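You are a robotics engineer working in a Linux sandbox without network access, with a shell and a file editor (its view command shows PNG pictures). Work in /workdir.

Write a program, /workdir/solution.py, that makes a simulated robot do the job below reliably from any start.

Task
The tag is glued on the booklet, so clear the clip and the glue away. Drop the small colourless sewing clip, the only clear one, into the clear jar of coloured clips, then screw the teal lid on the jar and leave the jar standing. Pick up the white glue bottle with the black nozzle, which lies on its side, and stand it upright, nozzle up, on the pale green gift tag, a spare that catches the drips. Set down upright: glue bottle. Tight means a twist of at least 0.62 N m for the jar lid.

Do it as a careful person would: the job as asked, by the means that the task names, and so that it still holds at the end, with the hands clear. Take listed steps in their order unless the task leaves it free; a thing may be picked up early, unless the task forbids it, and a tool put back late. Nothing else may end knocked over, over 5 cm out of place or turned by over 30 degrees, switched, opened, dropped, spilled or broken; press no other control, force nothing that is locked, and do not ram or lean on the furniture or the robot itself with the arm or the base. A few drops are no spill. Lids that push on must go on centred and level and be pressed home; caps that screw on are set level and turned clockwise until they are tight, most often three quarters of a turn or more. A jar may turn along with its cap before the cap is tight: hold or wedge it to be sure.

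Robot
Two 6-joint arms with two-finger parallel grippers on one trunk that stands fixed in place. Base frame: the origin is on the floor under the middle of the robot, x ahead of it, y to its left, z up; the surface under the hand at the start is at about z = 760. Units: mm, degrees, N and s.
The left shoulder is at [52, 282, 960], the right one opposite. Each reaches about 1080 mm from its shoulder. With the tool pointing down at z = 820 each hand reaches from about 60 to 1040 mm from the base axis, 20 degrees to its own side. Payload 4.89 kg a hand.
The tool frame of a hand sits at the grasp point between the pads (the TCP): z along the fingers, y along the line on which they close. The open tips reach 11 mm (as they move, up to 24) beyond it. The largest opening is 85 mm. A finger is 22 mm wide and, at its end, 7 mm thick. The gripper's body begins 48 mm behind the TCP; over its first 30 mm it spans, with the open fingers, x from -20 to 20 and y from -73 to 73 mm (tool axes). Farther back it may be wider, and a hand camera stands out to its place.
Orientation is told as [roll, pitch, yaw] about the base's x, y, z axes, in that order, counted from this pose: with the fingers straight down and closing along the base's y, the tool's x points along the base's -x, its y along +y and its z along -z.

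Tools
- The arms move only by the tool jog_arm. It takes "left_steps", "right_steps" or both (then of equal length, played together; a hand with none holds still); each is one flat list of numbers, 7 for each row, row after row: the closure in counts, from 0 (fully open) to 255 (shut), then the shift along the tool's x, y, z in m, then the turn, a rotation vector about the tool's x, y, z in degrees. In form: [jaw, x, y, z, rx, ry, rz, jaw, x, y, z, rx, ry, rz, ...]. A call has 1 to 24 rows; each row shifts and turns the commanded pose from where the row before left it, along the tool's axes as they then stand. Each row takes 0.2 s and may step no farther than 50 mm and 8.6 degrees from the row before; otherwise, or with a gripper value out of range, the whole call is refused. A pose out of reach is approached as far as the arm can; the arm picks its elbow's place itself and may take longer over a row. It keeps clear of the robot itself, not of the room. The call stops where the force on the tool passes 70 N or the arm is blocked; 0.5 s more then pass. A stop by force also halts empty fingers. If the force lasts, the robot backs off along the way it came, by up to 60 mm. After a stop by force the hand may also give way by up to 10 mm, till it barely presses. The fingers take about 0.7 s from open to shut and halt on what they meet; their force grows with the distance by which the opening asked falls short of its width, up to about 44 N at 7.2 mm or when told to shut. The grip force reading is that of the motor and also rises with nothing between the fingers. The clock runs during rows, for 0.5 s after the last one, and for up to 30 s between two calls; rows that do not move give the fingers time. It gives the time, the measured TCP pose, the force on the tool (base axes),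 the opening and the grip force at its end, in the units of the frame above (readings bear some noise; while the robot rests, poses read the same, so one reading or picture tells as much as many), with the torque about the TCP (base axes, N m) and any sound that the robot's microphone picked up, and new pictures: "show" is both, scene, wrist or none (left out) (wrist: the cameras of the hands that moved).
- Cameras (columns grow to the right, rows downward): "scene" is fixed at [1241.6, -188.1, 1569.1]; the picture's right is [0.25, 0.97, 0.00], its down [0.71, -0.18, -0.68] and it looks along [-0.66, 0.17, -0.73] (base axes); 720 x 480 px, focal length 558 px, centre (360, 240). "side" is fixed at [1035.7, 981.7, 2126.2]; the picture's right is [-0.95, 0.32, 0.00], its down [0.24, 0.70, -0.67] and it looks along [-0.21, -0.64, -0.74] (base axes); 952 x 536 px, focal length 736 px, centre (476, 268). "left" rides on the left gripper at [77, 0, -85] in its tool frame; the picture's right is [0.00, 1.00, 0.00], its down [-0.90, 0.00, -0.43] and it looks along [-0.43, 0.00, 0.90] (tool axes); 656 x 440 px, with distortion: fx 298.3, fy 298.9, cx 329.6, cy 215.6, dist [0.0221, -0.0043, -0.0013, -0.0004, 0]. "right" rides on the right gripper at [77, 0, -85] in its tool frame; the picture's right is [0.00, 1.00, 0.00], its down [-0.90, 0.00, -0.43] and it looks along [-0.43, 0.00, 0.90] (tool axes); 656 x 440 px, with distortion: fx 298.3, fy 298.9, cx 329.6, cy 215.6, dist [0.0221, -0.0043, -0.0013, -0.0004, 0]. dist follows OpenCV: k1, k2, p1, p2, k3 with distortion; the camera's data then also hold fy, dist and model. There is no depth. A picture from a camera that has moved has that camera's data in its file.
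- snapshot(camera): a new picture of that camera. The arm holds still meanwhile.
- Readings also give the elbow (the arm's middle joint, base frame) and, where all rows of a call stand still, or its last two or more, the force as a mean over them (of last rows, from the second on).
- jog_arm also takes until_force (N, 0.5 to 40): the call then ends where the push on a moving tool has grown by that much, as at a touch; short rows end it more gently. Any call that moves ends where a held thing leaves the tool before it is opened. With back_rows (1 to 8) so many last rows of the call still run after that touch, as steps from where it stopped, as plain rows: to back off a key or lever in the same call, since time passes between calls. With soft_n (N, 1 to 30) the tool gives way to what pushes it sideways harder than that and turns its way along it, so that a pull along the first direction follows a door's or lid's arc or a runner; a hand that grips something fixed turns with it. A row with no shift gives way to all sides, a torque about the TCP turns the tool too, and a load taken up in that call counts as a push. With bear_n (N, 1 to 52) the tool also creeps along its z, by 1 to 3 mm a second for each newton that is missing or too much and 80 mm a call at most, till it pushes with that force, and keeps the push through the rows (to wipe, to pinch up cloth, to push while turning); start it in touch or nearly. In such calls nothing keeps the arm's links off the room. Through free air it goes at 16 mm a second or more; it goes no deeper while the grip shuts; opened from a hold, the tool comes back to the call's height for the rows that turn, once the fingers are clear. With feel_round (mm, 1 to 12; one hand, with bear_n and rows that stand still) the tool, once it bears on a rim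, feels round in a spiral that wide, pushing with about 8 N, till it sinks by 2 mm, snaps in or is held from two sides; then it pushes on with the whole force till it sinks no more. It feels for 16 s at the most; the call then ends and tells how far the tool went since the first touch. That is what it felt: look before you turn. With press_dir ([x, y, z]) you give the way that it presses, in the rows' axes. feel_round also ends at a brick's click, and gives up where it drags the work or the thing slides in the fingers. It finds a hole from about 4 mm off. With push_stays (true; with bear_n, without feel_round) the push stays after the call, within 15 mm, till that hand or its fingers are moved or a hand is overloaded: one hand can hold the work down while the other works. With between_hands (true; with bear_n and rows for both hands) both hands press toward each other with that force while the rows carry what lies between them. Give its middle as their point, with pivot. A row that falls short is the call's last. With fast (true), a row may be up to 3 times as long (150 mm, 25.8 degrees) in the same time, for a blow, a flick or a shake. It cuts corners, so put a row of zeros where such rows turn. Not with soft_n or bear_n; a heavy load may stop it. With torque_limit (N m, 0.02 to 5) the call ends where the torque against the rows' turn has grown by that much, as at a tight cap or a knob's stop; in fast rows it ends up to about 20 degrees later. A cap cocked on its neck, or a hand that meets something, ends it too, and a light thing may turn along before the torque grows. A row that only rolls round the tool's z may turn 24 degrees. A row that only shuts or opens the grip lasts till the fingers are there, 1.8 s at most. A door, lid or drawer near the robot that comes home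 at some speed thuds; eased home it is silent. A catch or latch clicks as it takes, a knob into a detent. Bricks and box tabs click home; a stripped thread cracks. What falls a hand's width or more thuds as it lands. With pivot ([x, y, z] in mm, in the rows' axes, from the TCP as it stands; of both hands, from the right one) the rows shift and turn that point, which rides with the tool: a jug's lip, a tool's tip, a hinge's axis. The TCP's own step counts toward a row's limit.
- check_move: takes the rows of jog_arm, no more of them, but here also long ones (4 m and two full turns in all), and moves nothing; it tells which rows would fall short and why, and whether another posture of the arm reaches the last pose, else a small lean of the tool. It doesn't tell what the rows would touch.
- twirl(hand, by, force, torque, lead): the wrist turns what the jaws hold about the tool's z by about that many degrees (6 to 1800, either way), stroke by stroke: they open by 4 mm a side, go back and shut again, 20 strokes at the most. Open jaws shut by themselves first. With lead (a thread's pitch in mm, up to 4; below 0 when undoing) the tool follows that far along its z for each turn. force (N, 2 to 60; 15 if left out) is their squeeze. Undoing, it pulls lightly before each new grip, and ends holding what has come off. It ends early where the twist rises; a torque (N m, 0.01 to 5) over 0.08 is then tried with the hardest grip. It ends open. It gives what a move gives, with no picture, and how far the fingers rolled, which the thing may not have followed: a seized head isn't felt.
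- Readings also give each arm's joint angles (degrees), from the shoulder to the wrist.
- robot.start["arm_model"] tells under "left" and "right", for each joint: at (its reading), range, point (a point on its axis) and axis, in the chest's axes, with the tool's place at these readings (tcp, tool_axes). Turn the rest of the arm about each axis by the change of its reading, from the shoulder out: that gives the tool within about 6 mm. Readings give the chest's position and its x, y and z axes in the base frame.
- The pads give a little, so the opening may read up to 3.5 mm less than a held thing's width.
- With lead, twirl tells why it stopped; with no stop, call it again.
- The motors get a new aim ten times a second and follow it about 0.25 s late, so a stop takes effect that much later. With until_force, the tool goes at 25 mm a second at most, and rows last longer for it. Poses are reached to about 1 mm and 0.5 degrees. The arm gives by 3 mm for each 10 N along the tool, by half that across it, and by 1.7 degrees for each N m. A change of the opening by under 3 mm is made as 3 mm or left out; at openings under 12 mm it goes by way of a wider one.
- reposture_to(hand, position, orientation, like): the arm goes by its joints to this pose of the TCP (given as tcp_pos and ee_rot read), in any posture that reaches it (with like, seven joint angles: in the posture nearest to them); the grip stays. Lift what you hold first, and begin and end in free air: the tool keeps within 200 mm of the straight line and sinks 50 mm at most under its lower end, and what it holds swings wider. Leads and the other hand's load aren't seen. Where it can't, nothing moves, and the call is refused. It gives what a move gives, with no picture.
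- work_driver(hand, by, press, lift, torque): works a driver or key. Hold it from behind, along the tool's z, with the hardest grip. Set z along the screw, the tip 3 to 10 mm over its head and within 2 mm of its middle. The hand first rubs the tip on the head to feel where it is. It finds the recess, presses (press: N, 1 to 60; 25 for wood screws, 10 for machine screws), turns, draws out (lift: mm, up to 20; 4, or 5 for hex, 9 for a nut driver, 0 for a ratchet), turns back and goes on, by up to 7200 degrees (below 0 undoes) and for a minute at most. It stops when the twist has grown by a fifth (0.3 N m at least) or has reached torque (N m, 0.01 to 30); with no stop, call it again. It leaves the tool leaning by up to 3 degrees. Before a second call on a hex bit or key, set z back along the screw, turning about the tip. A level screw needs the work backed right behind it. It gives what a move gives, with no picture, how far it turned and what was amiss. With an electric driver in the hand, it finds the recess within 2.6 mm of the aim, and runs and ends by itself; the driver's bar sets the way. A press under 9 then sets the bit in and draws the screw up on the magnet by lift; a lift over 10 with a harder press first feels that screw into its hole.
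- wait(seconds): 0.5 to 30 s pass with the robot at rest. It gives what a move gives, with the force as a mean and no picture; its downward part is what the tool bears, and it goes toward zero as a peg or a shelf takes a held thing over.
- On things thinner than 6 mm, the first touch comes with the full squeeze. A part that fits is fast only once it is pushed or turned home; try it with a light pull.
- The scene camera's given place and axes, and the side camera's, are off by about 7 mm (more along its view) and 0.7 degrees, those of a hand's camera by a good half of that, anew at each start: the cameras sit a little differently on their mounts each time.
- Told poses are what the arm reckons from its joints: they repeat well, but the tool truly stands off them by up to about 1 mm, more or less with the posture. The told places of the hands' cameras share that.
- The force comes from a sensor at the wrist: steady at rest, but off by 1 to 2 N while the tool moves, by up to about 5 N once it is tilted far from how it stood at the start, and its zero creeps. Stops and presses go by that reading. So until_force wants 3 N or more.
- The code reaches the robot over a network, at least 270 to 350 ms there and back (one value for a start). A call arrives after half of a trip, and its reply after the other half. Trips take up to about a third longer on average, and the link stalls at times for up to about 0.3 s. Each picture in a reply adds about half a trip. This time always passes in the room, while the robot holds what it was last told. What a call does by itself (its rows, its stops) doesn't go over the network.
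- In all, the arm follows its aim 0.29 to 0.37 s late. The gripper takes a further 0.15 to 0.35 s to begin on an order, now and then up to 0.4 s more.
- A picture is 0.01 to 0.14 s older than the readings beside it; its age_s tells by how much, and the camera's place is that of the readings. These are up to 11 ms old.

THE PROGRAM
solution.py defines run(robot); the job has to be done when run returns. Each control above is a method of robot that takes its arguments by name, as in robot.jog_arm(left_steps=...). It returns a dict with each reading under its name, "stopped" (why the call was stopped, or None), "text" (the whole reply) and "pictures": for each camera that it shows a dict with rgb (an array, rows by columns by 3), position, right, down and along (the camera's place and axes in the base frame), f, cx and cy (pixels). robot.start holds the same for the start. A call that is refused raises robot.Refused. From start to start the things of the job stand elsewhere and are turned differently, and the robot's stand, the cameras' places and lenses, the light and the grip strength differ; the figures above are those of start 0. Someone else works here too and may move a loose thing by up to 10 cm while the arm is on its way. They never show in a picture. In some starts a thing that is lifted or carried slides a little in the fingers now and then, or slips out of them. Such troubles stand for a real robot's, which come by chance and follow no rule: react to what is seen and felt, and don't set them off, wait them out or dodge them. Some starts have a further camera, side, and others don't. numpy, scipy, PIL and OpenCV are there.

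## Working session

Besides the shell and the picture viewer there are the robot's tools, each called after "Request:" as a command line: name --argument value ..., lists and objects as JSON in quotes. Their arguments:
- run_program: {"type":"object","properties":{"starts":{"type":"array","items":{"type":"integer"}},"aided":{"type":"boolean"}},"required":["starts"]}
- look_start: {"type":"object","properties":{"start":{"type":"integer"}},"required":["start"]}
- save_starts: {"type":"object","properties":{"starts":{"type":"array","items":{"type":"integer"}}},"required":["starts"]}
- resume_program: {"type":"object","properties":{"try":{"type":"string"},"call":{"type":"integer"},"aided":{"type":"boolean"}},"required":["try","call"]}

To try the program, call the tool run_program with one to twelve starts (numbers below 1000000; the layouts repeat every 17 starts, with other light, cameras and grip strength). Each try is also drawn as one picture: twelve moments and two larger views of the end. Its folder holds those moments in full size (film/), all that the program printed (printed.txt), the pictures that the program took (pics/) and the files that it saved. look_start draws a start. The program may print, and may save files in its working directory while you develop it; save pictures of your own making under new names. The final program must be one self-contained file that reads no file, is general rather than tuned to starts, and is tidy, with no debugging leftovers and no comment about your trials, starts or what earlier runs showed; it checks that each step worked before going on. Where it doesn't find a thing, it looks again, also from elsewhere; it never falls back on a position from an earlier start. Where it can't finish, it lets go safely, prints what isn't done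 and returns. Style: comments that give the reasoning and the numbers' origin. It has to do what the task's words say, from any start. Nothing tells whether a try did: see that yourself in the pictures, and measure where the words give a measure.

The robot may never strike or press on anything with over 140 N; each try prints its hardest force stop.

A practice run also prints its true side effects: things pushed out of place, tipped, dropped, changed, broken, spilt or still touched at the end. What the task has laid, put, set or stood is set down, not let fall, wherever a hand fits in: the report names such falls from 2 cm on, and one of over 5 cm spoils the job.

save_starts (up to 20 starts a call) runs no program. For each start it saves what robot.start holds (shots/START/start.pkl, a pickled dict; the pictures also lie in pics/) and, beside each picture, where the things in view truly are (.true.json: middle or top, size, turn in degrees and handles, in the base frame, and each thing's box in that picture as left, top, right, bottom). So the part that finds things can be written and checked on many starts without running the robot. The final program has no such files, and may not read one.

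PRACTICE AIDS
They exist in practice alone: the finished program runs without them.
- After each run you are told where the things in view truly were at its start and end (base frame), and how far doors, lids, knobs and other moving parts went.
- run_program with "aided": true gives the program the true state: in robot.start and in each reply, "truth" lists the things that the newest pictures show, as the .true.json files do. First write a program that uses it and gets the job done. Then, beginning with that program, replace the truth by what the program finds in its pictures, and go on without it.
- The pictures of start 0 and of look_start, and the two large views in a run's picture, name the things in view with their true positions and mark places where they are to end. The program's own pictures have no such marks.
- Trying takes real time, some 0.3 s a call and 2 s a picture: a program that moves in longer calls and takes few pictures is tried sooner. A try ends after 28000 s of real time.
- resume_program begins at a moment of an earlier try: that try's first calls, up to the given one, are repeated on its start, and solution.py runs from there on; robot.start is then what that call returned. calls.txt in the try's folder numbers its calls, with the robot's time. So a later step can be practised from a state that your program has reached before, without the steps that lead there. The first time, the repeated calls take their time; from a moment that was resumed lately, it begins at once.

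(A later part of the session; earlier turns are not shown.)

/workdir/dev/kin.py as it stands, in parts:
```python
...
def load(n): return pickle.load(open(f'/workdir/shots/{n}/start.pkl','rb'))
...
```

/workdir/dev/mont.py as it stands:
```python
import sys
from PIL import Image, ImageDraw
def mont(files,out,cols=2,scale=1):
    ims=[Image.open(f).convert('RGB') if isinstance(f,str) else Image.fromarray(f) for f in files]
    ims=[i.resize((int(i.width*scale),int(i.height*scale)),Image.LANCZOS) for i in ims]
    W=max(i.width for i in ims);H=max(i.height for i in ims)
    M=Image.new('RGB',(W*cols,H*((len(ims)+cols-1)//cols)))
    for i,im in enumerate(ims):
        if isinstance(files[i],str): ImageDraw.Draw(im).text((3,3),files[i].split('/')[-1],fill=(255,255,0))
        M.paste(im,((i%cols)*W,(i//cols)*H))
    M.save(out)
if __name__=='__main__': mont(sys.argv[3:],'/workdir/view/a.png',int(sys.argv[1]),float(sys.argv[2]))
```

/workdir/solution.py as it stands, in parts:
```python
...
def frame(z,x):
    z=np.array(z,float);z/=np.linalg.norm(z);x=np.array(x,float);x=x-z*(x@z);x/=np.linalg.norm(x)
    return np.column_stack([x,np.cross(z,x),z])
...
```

Request:
run_program --starts '[0]' --aided true

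```text
start 0: the program ran to its end; ended at 80 s after 46 calls; force stops 0; side effects: none; picture: runs/008_start0/film.png
truly, at the start (base frame, mm): sewing clip middle [915.0, 132.0, 765.0], turned -6.0 degrees; clip jar middle [750.0, 30.0, 793.0], turned -90.0 degrees; glue bottle middle [951.0, 14.0, 782.0], turned 146.0 degrees; plain gift tag middle [684.0, -191.0, 760.0], turned -86.0 degrees; tag end middle [657.0, -192.0, 760.0], turned to 0.0 degrees (shut 0.0, open 80.0); jar lid middle [750.0, 160.0, 766.0], turned -90.0 degrees
truly, at the end (base frame, mm): sewing clip middle [741.0, 30.0, 791.0], turned 6.0 degrees; clip jar middle [750.0, 30.0, 793.0], turned -90.0 degrees; glue bottle middle [655.0, -280.0, 779.0], turned 120.0 degrees; plain gift tag middle [684.0, -191.0, 760.0], turned -86.0 degrees; tag end middle [657.0, -192.0, 760.0], turned to 0.0 degrees (shut 0.0, open 80.0); offcut card middle [929.0, -271.0, 760.0], turned 19.0 degrees; pear card middle [925.0, -218.0, 776.0], turned 23.0 degrees; rubber stamp middle [850.0, -560.0, 792.0], turned -80.0 degrees; jar lid middle [750.0, 160.0, 766.0], turned -90.0 degrees; clip jaw middle [753.0, 23.0, 779.0], turned to -0.0 degrees (shut 0.0, open 32.0); clip jaw middle [741.0, 30.0, 794.0], turned to -0.0 degrees (shut 0.0, open 32.0); clip jaw middle [737.0, 28.0, 769.0], turned to -0.0 degrees (shut 0.0, open 32.0); ruler middle [966.0, -321.0, 762.0], turned -33.0 degrees; clip jaw middle [751.0, 27.0, 789.0], turned to -0.0 degrees (shut 0.0, open 32.0); sewing clip middle [751.0, 25.0, 779.0], turned 0.0 degrees; bone folder middle [936.0, -161.0, 765.0], turned -174.0 degrees
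truly, parts that move: tag end turns from 0 (shut) to 80 (open) degrees: 0 at the start, 0 to 0 on the way, 0 at the end; clip jaw turns from 0 (shut) to 32 (open) degrees: -0 at the start, -0 to -0 on the way, -0 at the end; clip jaw turns from 0 (shut) to 32 (open) degrees: 2 at the start, 1.7 to 2 on the way, 1.7 at the end; booklet cover turns from 0 (shut) to 178 (open) degrees: -0 at the start, -0 to -0 on the way, -0 at the end; tin lid turns from 0 (shut) to 115 (open) degrees: -0 at the start, -0 to -0 on the way, -0 at the end; tag end turns from 0 (shut) to 80 (open) degrees: -0 at the start, -0 to -0 on the way, -0 at the end; tag end turns from 0 (shut) to 80 (open) degrees: 0 at the start, 0 to 0 on the way, 0 at the end; clip jaw turns from 0 (shut) to 32 (open) degrees: 2.1 at the start, 2.1 to 2.1 on the way, 2.1 at the end
9] rot 0.29 F [2.4, -1.8, -0.2] q [11.4, 69.3, 0.0, 45.6, 141.4, 66.0, 140.9] t 47.1
right jaw 255 36.3 43.6 49.5
[936.7, -7.2, 791.0] [-0.1, 35.1, -123.9] F [1.3, -1.4, -0.9] T [0.21, 0.14, 0.16] o 36.3 | F [-0.2, -0.1, -0.7] T [0.02, -0.03, -0.01] 49.5 []
   TRUTH [('glue bottle', [950.0, 14.0, 783.0], 146.0, 89, [762.0, 803.0])]
right go [936.85  -6.98 835.01] err [-0.05 -0.12 -0.11] rot 0.20 F [1.5, -0.9, -1.8] q [11.3, 66.0, 0.0, 45.6, 138.1, 66.0, 140.9] t 52.1
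[936.8, -7.1, 834.9] [-0.1, 35.1, -123.9] F [1.5, -0.9, -1.8] T [0.16, 0.18, 0.17] o 36.3 | F [-0.2, 0.1, -0.7] T [-0.02, -0.04, 0.0] 52.1 []
   TRUTH [('glue bottle', [950.0, 14.0, 826.0], 146.0, 89, [806.0, 847.0])]
right go [ 800.   -200.    835.01] err [-0.6   1.9  -0.21] rot 0.46 F [1.2, -0.6, -1.4] q [-2.2, 42.1, 0.0, 92.8, 155.2, 61.3, 127.3] t 56.2
[799.4, -198.1, 834.8] [0.2, 34.7, -124.2] F [1.2, -0.6, -1.4] T [0.08, 0.17, 0.12] o 36.3 | F [0.0, -0.2, -0.3] T [0.03, 0.0, 0.0] 56.2 []
right go [ 634.54 -293.15  833.01] err [-0.04 -0.85 -0.11] rot 0.34 F [2.5, -0.8, -1.7] q [-10.0, 26.4, 0.0, 129.6, 184.5, 68.2, 145.8] t 59.2
[634.5, -294.0, 832.9] [-0.1, 35.3, -150.2] F [2.5, -0.8, -1.7] T [0.14, 0.3, 0.18] o 36.3 | F [-0.2, 0.1, -0.1] T [-0.01, -0.04, -0.01] 59.2 []
   TRUTH [('glue bottle', [656.0, -281.0, 823.0], 120.0, 85, [797.0, 849.0])]
right go [ 634.54 -293.15  796.01] err [-0.24  0.55 -0.51] rot 0.50 F [1.5, -1.0, -1.3] q [-9.7, 32.3, 0.0, 129.5, 190.0, 68.5, 145.2] t 61.6
stopped stopped in row 3 (right hand): the force on the tool changed by as much as was asked; the commanded pose now lies on the row's line, as far along as the tool got
right go [ 634.54 -293.15  780.01] err [-0.24  0.25 14.79] rot 0.53 F [2.3, -0.5, -1.1] q [-9.7, 32.4, 0.0, 129.4, 190.0, 68.6, 145.2] t 63.1
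[634.3, -292.9, 794.8] [0.3, 34.8, -149.4] F [2.3, -0.5, -1.1] T [0.08, 0.3, 0.16] o 36.3 | F [0.1, 0.2, -0.5] T [-0.03, 0.01, 0.01] 63.1 ["stopped in row 3 (right hand): the force on the tool changed by as much as was asked; the commanded pose now lies on the row's line, as far along as the tool got"]
right jaw 110 48.3 0.1 64.7
   TRUTH [('glue bottle', [655.0, -280.0, 779.0], 120.0, 90, [760.0, 798.0])]
right go [ 604.73 -310.36  837.16] err [-0.53  0.06 -0.16] rot 0.42 F [2.4, -0.7, -0.8] q [-13.0, 22.8, 0.0, 134.5, 184.2, 66.8, 142.9] t 67.0
   TRUTH [('glue bottle', [655.0, -280.0, 779.0], 120.0, 90, [760.0, 798.0])]
   TRUTH [('glue bottle', [655.0, -280.0, 779.0], 120.0, 90, [760.0, 798.0])]
```

```bash
cd /workdir/runs/008_start0; cut -c1-330 printed.txt | head -28 | sed 's/q \[.*//'; cd pics; ls *.png | tr '\n' ' '; python3 ../../../dev/mont.py 4 0.75 $(ls *left.png *right.png | grep -v ^000 | head -16)
```

```text
left go [880. 132. 860.] err [-0.8  0.  -0.5] rot 0.25 F [-0.5, 0.2, 0.4] 
left go [900. 132. 812.] err [0.4 0.1 0.7] rot 0.32 F [0.1, 0.4, 0.0] 
{'name': 'sewing clip', 'centre': [915.0, 132.0, 765.0], 'size': [27.0, 10.0, 6.0], 'yaw': -6.0, 'tilt': 0, 'foot_top_z': [762.0, 768.0]}
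left go [915. 132. 812.] err [ 0.  -0.6  0.3] rot 0.33 F [-0.4, -0.1, -0.8] 
stopped stopped in row 9 (left hand): the force on the tool changed by as much as was asked; the commanded pose now lies on the row's line, as far along as the tool got
left go [915. 132. 780.] err [-0.2  0.7  6.3] rot 0.24 F [-0.3, -0.1, 0.7] 
left go [914.8 132.7 787.3] err [0.2 0.2 0. ] rot 0.37 F [-0.6, 0.0, -0.3] 
left jaw 255 9.9 43.7 12.8
[914.9, 133.0, 787.4] [-0.3, 0.4, -6.1] F [-0.2, 0.2, -0.7] T [-0.03, -0.03, 0.0] o 9.9 | F [0.9, 0.4, -0.4] T [-0.08, 0.12, -0.01] 12.8 []
left go [915. 132. 880.] err [ 0.3 -1.2 -0.1] rot 0.25 F [-0.2, 0.1, -0.5] 
[915.3, 130.8, 879.9] [0.2, 0.1, -6.1] F [-0.2, 0.1, -0.5] T [-0.01, -0.03, -0.01] o 9.9 | F [1.0, 0.2, 0.0] T [-0.05, 0.13, -0.01] 15.5 []
   TRUTH [('sewing clip', [916.0, 131.0, 857.0], -6.0, 1, [854.0, 861.0]), ('sewing clip', [917.0, 52.0, 765.0], 4.0, 2, [762.0, 769.0])]
left go [750.  30. 880.] err [-0.1  0.1 -1. ] rot 0.36 F [0.2, 0.0, -0.5] 
[749.9, 30.1, 879.0] [-0.3, -0.2, 0.0] F [0.2, 0.0, -0.5] T [0.01, 0.04, 0.0] o 9.9 | F [0.9, 0.2, -0.8] T [-0.05, 0.14, 0.0] 18.7 []
left go [750.  30. 845.] err [ 0.4 -0.2  0.1] rot 0.32 F [-0.1, 0.0, 0.0] 
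[750.4, 29.8, 845.1] [0.3, 0.1, 0.0] F [-0.1, 0.0, 0.0] T [0.01, -0.01, 0.01] o 9.9 | F [0.6, 0.4, -0.9] T [-0.06, 0.1, 0.01] 21.8 []
left jaw 205 16.8 0.0 24.0
left go [750.  30. 880.] err [ 0.4  0.  -1. ] rot 0.22 F [0.1, 0.0, -0.7] 
   TRUTH [('sewing clip', [741.0, 30.0, 791.0], 6.0, 37, [781.0, 802.0]), ('sewing clip', [754.0, 29.0, 789.0], -91.0, 90, [784.0, 794.0]), ('sewing clip', [751.0, 25.0, 779.0], 0.0, 90, [774.0, 784.0]), ('sewing clip', [751.0, 38.0, 779.0], 0.0, 90, [774.0, 784.0]), ('sewing clip', [740.0, 30.0, 769.0], -90.0, 90, [764.0, 774.0
left go [810.  30. 880.] err [-0.9  0.1  1. ] rot 0.10 F [-0.2, -0.4, -1.3] 
left go [ 560.  300. 1050.] err [-0.7 -1.7 -1. ] rot 0.32 F [0.0, -0.1, -0.5] 
right go [ 700. -200.  950.] err [-0.2  0.   0.5] rot 0.25 F [0.1, 0.2, 0.0] 
right go [ 750. -150.  950.] err [-0.2  0.2 -0.1] rot 0.36 F [0.2, 0.2, -0.6] 
right go [901.57 -59.29 880.12] err [0.03 0.49 0.78] rot 0.29 F [1.4, -1.0, 0.0] 
right go [920.81 -30.76 830.97] err [ 0.59 -0.54 -0.87] rot 0.40 F [0.8, -0.9, -0.2] 
   TRUTH [('glue bottle', [951.0, 14.0, 782.0], 146.0, 89, [762.0, 803.0])]
right go [936.85  -6.98 790.01] err [-0.15  0.28  1.19] rot 0.29 F [2.4, -1.8, -0.2] 
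right jaw 255 36.3 43.6 49.5
000_left.png 000_right.png 000_scene.png 000_side.png 003_left.png 006_left.png 011_left.png 013_left.png 016_left.png 018_left.png 021_left.png 023_left.png 025_left.png 032_right.png 035_right.png 037_right.png 040_right.png 042_right.png 046_right.png 051_right.png 054_right.png 057_right.png 058_side.png 
```

View /workdir/view/a.png

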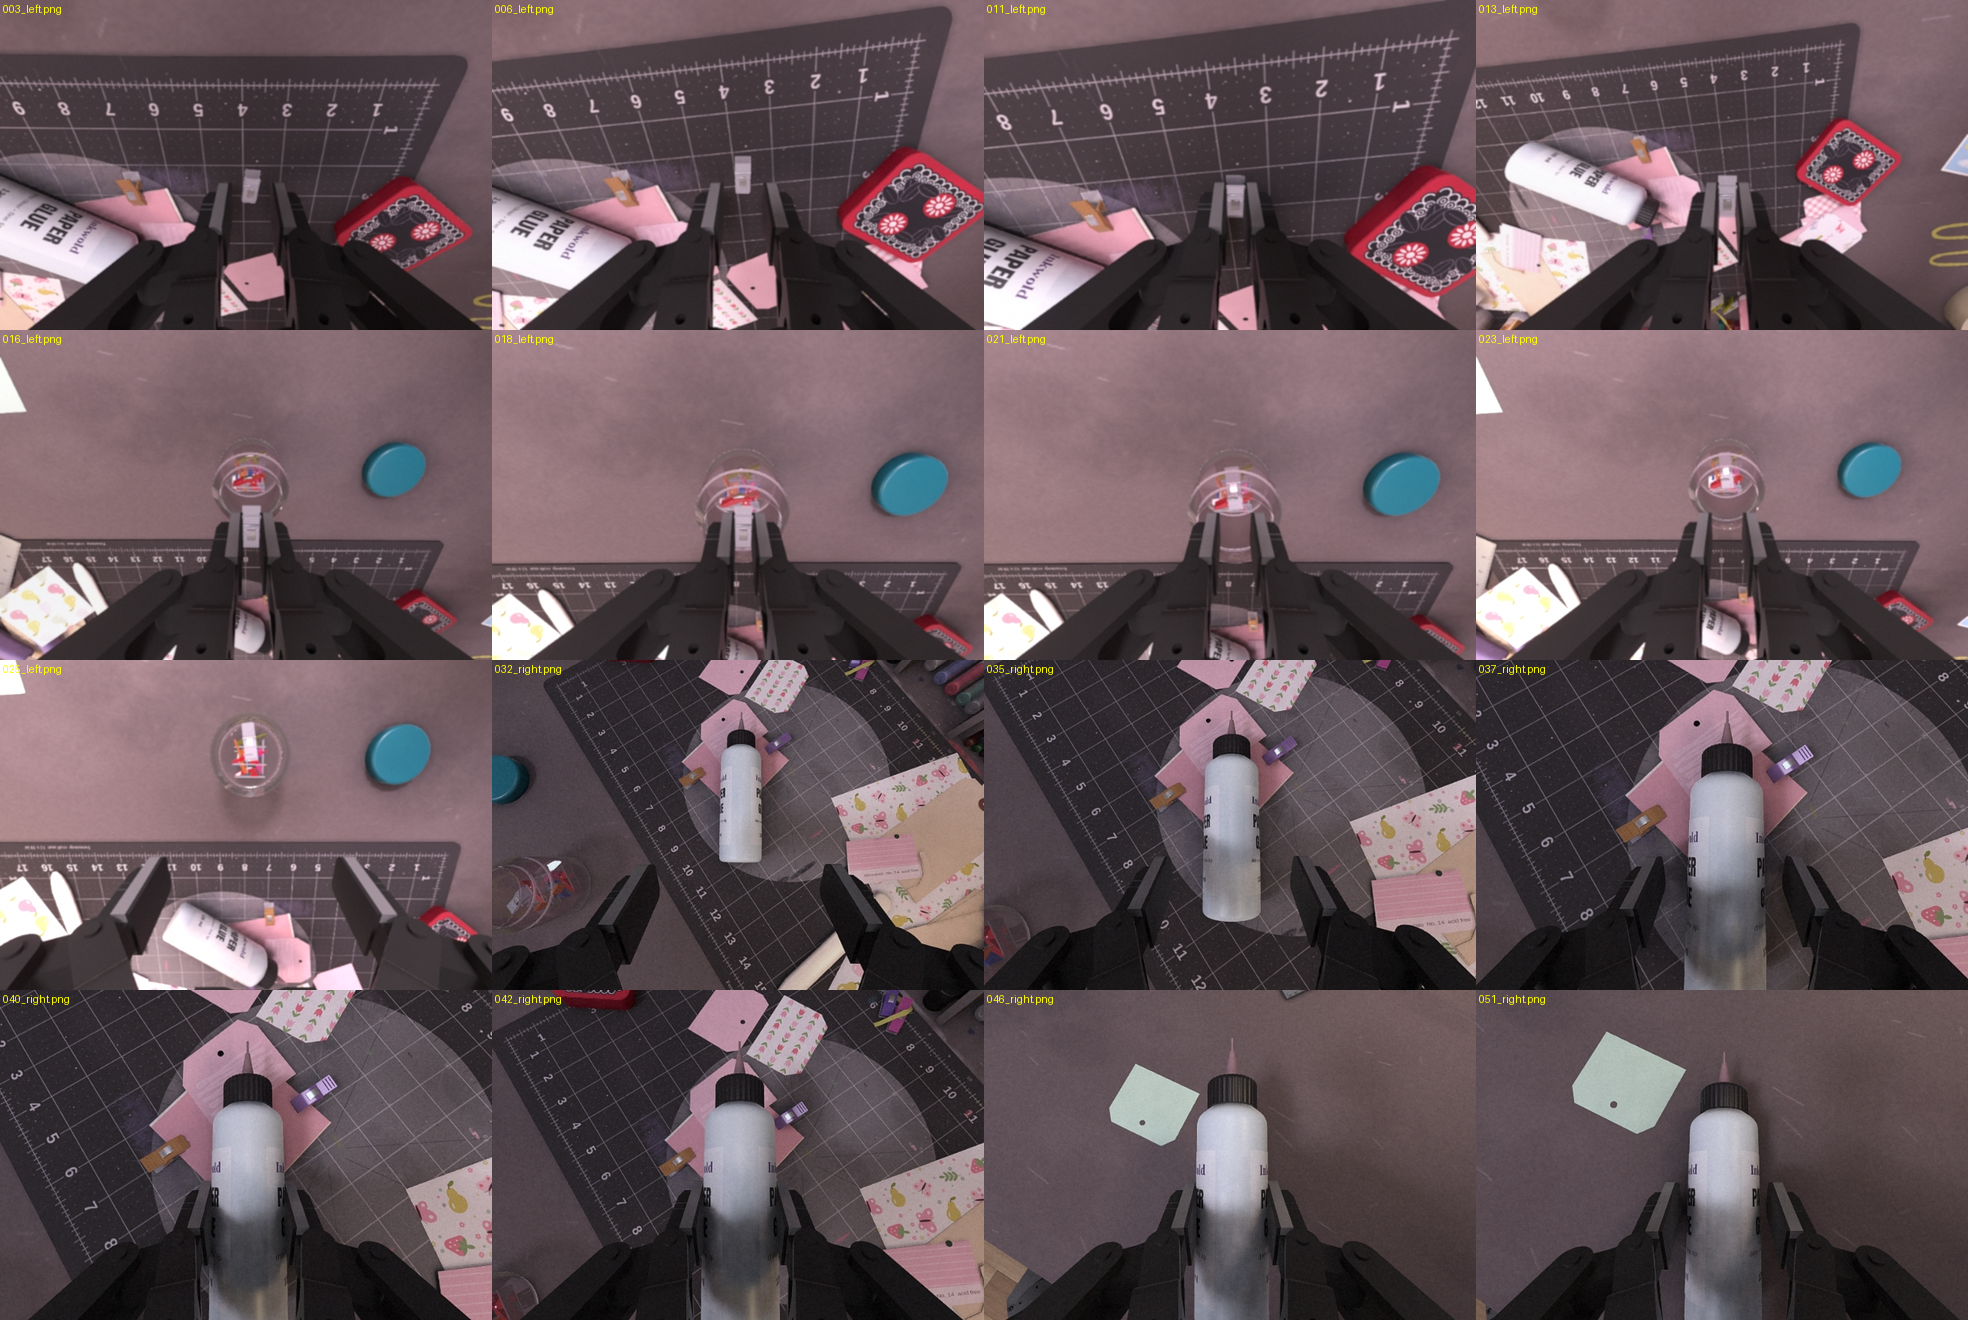

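```bash
cd /workdir/dev
cat > p1_base.py <<'EOF'
import itertools

import cv2
import numpy as np
from scipy import ndimage
from scipy.optimize import least_squares, minimize
from scipy.spatial.transform import Rotation

# Lengths are in mm, angles in degrees, forces in N, twists in N m; places are in the base frame.
DESK = 760.0                    # the desk top, as the task gives it
MAT = DESK + 2.0                # the cutting mat is 2 mm thick
UP = np.array([0.0, 0.0, 1.0])


class Trouble(Exception):
    """A step did not work; the message says what was seen or felt."""


def unit(v):
    return np.asarray(v, float) / np.linalg.norm(v)


def heading(degrees):
    """The level direction at this angle from the base's x."""
    return np.array([np.cos(np.radians(degrees)), np.sin(np.radians(degrees)), 0.0])


def azimuth(v):
    return float(np.degrees(np.arctan2(v[1], v[0])))


def at(place, z):
    """The point at height z over a place."""
    return np.array([place[0], place[1], z], float)


def apart(a, b):
    """Distance of two places as seen from above."""
    return float(np.hypot(a[0] - b[0], a[1] - b[1]))


def turn(axis, degrees):
    return cv2.Rodrigues(np.radians(degrees) * np.asarray(axis, float))[0]


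def tool_axes(z, x):
    """Tool orientation with the fingers along z and the camera on the side of x."""
    z = unit(z)
    x = unit(x - z * np.dot(x, z))
    return np.column_stack([x, np.cross(z, x), z])


def pointing_down(yaw=0.0):
    return tool_axes(-UP, -heading(yaw))


def rotation_between(a, b):
    """Rotation vector in degrees, in the axes of a, that turns a into b."""
    return np.degrees(Rotation.from_matrix(a.T @ b).as_rotvec())


EOF
cat > p2_arm.py <<'EOF'
# ---------------------------------------------------------------------------------------------
# The arms

# The fingers swing on links, so the tips reach farther past the TCP as they close. Measured by
# touching the desk: closure in counts, the opening it gives, and the tips' reach.
CLOSURES = [255, 230, 200, 150, 100, 50, 0]
OPENINGS = [0.0, 8.7, 18.3, 35.1, 52.5, 68.4, 85.2]
TIP_REACH = [24.1, 24.6, 24.5, 23.3, 20.7, 17.0, 11.0]
ROW_SHIFT, ROW_TURN, ROWS_PER_CALL = 45.0, 8.0, 24      # just within what jog_arm allows


def tip_reach(opening):
    return float(np.interp(opening, OPENINGS, TIP_REACH))


class Arm:
    """One arm: its readings, its kinematic model and its moves."""

    def __init__(self, robot, readings, side):
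        self.robot, self.readings, self.side = robot, readings, side
        self.outward = 1.0 if side == "left" else -1.0
        self.closure = 0
        model = robot.start["arm_model"][side]
        chest_axes = np.array(robot.start["chest axes"], float).T
        chest = np.array(robot.start["chest position"], float)
        self.used = [i for i, axis in enumerate(model["axis"]) if np.linalg.norm(axis) > 0.5]
        self.home = np.array(model["at"], float)[self.used]
        self.limits = np.array(model["range"], float)[self.used]
        self.points = np.array(model["point"], float)[self.used] @ chest_axes.T + chest
        self.axes = [unit(chest_axes @ model["axis"][i]) for i in self.used]
        self.home_pos = chest_axes @ model["tcp"] + chest
        self.home_rot = Rotation.from_matrix(chest_axes @ np.array(model["tool_axes"]).T).as_matrix()

    def read(self, name):
        return np.array(self.readings[f"{self.side}_{name}"], float)

    @property
    def pos(self):
        return self.read("tcp_pos")

    @property
    def rot(self):
        return Rotation.from_euler("xyz", self.read("ee_rot"), degrees=True).as_matrix() @ pointing_down()

    @property
    def joints(self):
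        return self.read("joint angles")[self.used]

    @property
    def opening(self):
        return float(self.read("opening"))

    def forward(self, joints):
        """Tool position and orientation, and each joint's point and axis, at these angles."""
        rot, shift, points, axes = np.eye(3), np.zeros(3), [], []
        for point, axis, angle in zip(self.points, self.axes, joints - self.home):
            points.append(rot @ point + shift)
            axes.append(rot @ axis)
            step = turn(axis, angle)
            shift = shift + rot @ (point - step @ point)
            rot = rot @ step
        return rot @ self.home_pos + shift, rot @ self.home_rot, np.array(points), np.array(axes)

    def solve(self, pos, rot, seed=None):
        """Joint angles for a pose in the posture of the start, or None where it is out of easy reach.

        With a seed the hand's roll is followed on from there; without, it may go either way round.
        """
        joints = np.array(self.home if seed is None else seed, float)
        if seed is None:
            joints[5] += rotation_between(self.home_rot, tool_axes(-UP, rot[:, 0] - rot[:, 2] * rot[2, 0]))[2] \
                * np.sign(self.axes[5] @ self.home_rot[:, 2])
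        for _ in range(40):
            p, r, points, axes = self.forward(joints)
            error = np.r_[pos - p, 300 * Rotation.from_matrix(rot @ r.T).as_rotvec()]    # 300 mm a radian
            if np.linalg.norm(error) < 0.2:
                break
            jacobian = np.vstack([np.cross(axes, p - points).T, 300 * axes.T])
            step = np.linalg.solve(jacobian.T @ jacobian + 25 * np.eye(6), jacobian.T @ error)
            joints += np.degrees(step) * min(1.0, 0.3 / np.abs(step).max())
            joints[:5] = np.clip(joints[:5], self.limits[:5, 0], self.limits[:5, 1])
        else:
            return None
        if seed is None:
            joints[5] = (joints[5] + 180) % 360 - 180
        # Stay off the stops, the stretched elbow and the straight wrist, where small moves swing the arm.
        within = np.all(joints > self.limits[:, 0] + 4) and np.all(joints < self.limits[:, 1] - 4)
        easy = joints[2] > 16 and 14 < joints[4] < 166
        # The wrist's housings are 60 mm in radius and must pass over things 30 mm high.
        return joints if within and easy and points[3:5, 2].min() > DESK + 100 else None

    def reaches(self, *poses):
        """Joint angles at the first pose if the arm can go on from it through the others, else None."""
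        first = joints = self.solve(*poses[0])
        for pose in poses[1:]:
            if joints is None:
                break
            joints = self.solve(*pose, seed=joints)
        return None if joints is None else first

    def jog(self, rows, **options):
        """Plays rows of [shift in mm, turn in degrees]; returns why it stopped early, or None."""
        for i in range(0, len(rows), ROWS_PER_CALL):
            flat = []
            for row in rows[i:i + ROWS_PER_CALL]:
                flat += [self.closure, *(float(v) / 1000 for v in row[:3]), *(float(v) for v in row[3:])]
            self.readings.update(self.robot.jog_arm(**{f"{self.side}_steps": flat}, **options))
            if self.readings["stopped"]:
                return self.readings["stopped"]
        return None

    def rows_through(self, poses, step):
        """Rows from the present pose through these poses, straight from each to the next."""
        rows, pos, rot = [], self.pos, self.rot
        for next_pos, next_rot in poses:
            shift, spin = next_pos - pos, rotation_between(rot, next_rot)
            count = int(max(1, np.ceil(np.linalg.norm(shift) / step), np.ceil(np.linalg.norm(spin) / ROW_TURN)))
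            for _ in range(count):
                rows.append([*(rot.T @ shift / count), *(spin / count)])
                rot = rot @ turn(spin / count, 1.0)
            pos = next_pos
        return rows

    def follow(self, poses, step):
        stopped = self.jog(self.rows_through(poses, step))
        if stopped:
            raise Trouble(f"the {self.side} arm was {stopped}")
        if np.linalg.norm(self.pos - poses[-1][0]) > 6:
            raise Trouble(f"the {self.side} arm fell short of {np.round(poses[-1][0])}")

    def move(self, pos, rot=None, step=25.0):
        """A straight move; step is its speed in mm a row."""
        self.follow([(np.asarray(pos, float), self.rot if rot is None else rot)], step)

    def feel(self, pos, rot=None, force=4.0, step=3.0):
        """A slow straight move that ends at a touch; tells whether it touched."""
        pose = (np.asarray(pos, float), self.rot if rot is None else rot)
        return self.jog(self.rows_through([pose], step), until_force=force) is not None

    def swing(self, pos, rot, step=ROW_SHIFT):
        """A move through free air. The TCP goes straight; the tool turns as it would with the joints
        moving evenly, which takes it round the way that the joints' ranges allow."""
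        goal = self.solve(pos, rot)
        if goal is None:
            raise Trouble(f"the {self.side} arm cannot reach {np.round(pos)}")
        start, start_pos = self.joints, self.pos
        count = int(max(1, np.ceil(np.abs(goal - start).max() / 7), np.ceil(np.linalg.norm(pos - start_pos) / step)))
        poses = [(start_pos + (pos - start_pos) * k / count, self.forward(start + (goal - start) * k / count)[1])
                 for k in range(1, count)]
        self.follow(poses + [(np.asarray(pos, float), rot)], ROW_SHIFT)

    def travel(self, pos, rot, over, step=ROW_SHIFT):
        """Up to the height `over`, across, and down to the pose."""
        if self.pos[2] < over - 3:
            self.move(at(self.pos, over), step=step)
        self.swing(at(pos, max(over, pos[2])), rot, step)
        if pos[2] < over:
            self.move(pos, rot, step=min(step, 25.0))

    def set_opening(self, opening):
        self.closure = int(round(np.interp(opening, OPENINGS, CLOSURES)))
        self.jog([[0] * 6])

    def park(self, over):
        """To the arm's own side, above the desk's near edge and out of the other arm's way."""
        self.travel(np.array([500.0, 380.0 * self.outward, DESK + 280]), pointing_down(), over)


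EOF
cat > e5.py <<'EOF'
def run(robot):
    readings=dict(robot.start)
    arms=[Arm(robot,readings,s) for s in('left','right')]
    arms[1].park(900)
    for a in arms:
        s=a.outward
        for p,yaw in (((620,200,1020),0),((830,160,930),0),((840,150,960),-90),((780,60,960),90)):
            a.swing(np.array([p[0],s*p[1],p[2]],float),pointing_down(yaw*s))
            robot.snapshot(camera=a.side)
        a.park(900)
EOF
cat p1_base.py p2_arm.py e5.py > ../solution.py
cat > t4.py <<'EOF'
import sys,pickle,time,types
sys.path.insert(0,'/workdir')
from solution import *
st=pickle.load(open('/workdir/shots/0/start.pkl','rb'))
r=types.SimpleNamespace(start=st)
for side in('left','right'):
    a=Arm(r,dict(st),side);s=a.outward;t=time.time()
    for p,yaw in (((620,200,1020),0),((830,160,930),0),((840,150,960),-90),((780,60,960),90),((780,60,960),140),((780,60,960),-170),((500,380,1040),0)):
        q=a.solve(np.array([p[0],s*p[1],p[2]],float),pointing_down(yaw*s));print(side,p,yaw,None if q is None else q.round(1))
    print(time.time()-t)
EOF
python3 t4.py
```

```text
left (620, 200, 1020) 0 [  8.6  15.   91.1 106.1  90.    8.6]
left (830, 160, 930) 0 [  9.2  48.1  52.5 100.6  90.    9.2]
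left (840, 150, 960) -90 [  9.7  49.6  45.2  94.9  90.  -80.3]
left (780, 60, 960) 90 [ 17.   45.9  51.9  97.8  90.  107. ]
left (780, 60, 960) 140 [ 17.   45.9  51.9  97.8  90.  157. ]
left (780, 60, 960) -170 [  17.    45.9   51.9   97.8   90.  -153. ]
left (500, 380, 1040) 0 [-12.5  -7.9 112.5 104.6  90.  -12.5]
0.008401870727539062
right (620, 200, 1020) 0 [  8.6  15.   91.1 106.1  90.    8.6]
right (830, 160, 930) 0 [  9.2  48.1  52.5 100.6  90.    9.2]
right (840, 150, 960) -90 [  9.8  49.6  45.2  94.9  90.  -80.3]
right (780, 60, 960) 90 [ 17.   46.   51.9  97.8  90.  107. ]
right (780, 60, 960) 140 [ 17.   46.   51.9  97.8  90.  157. ]
right (780, 60, 960) -170 [  17.    46.    51.9   97.8   90.  -153. ]
right (500, 380, 1040) 0 [-12.4  -7.9 112.5 104.6  90.  -12.5]
0.0066814422607421875
```

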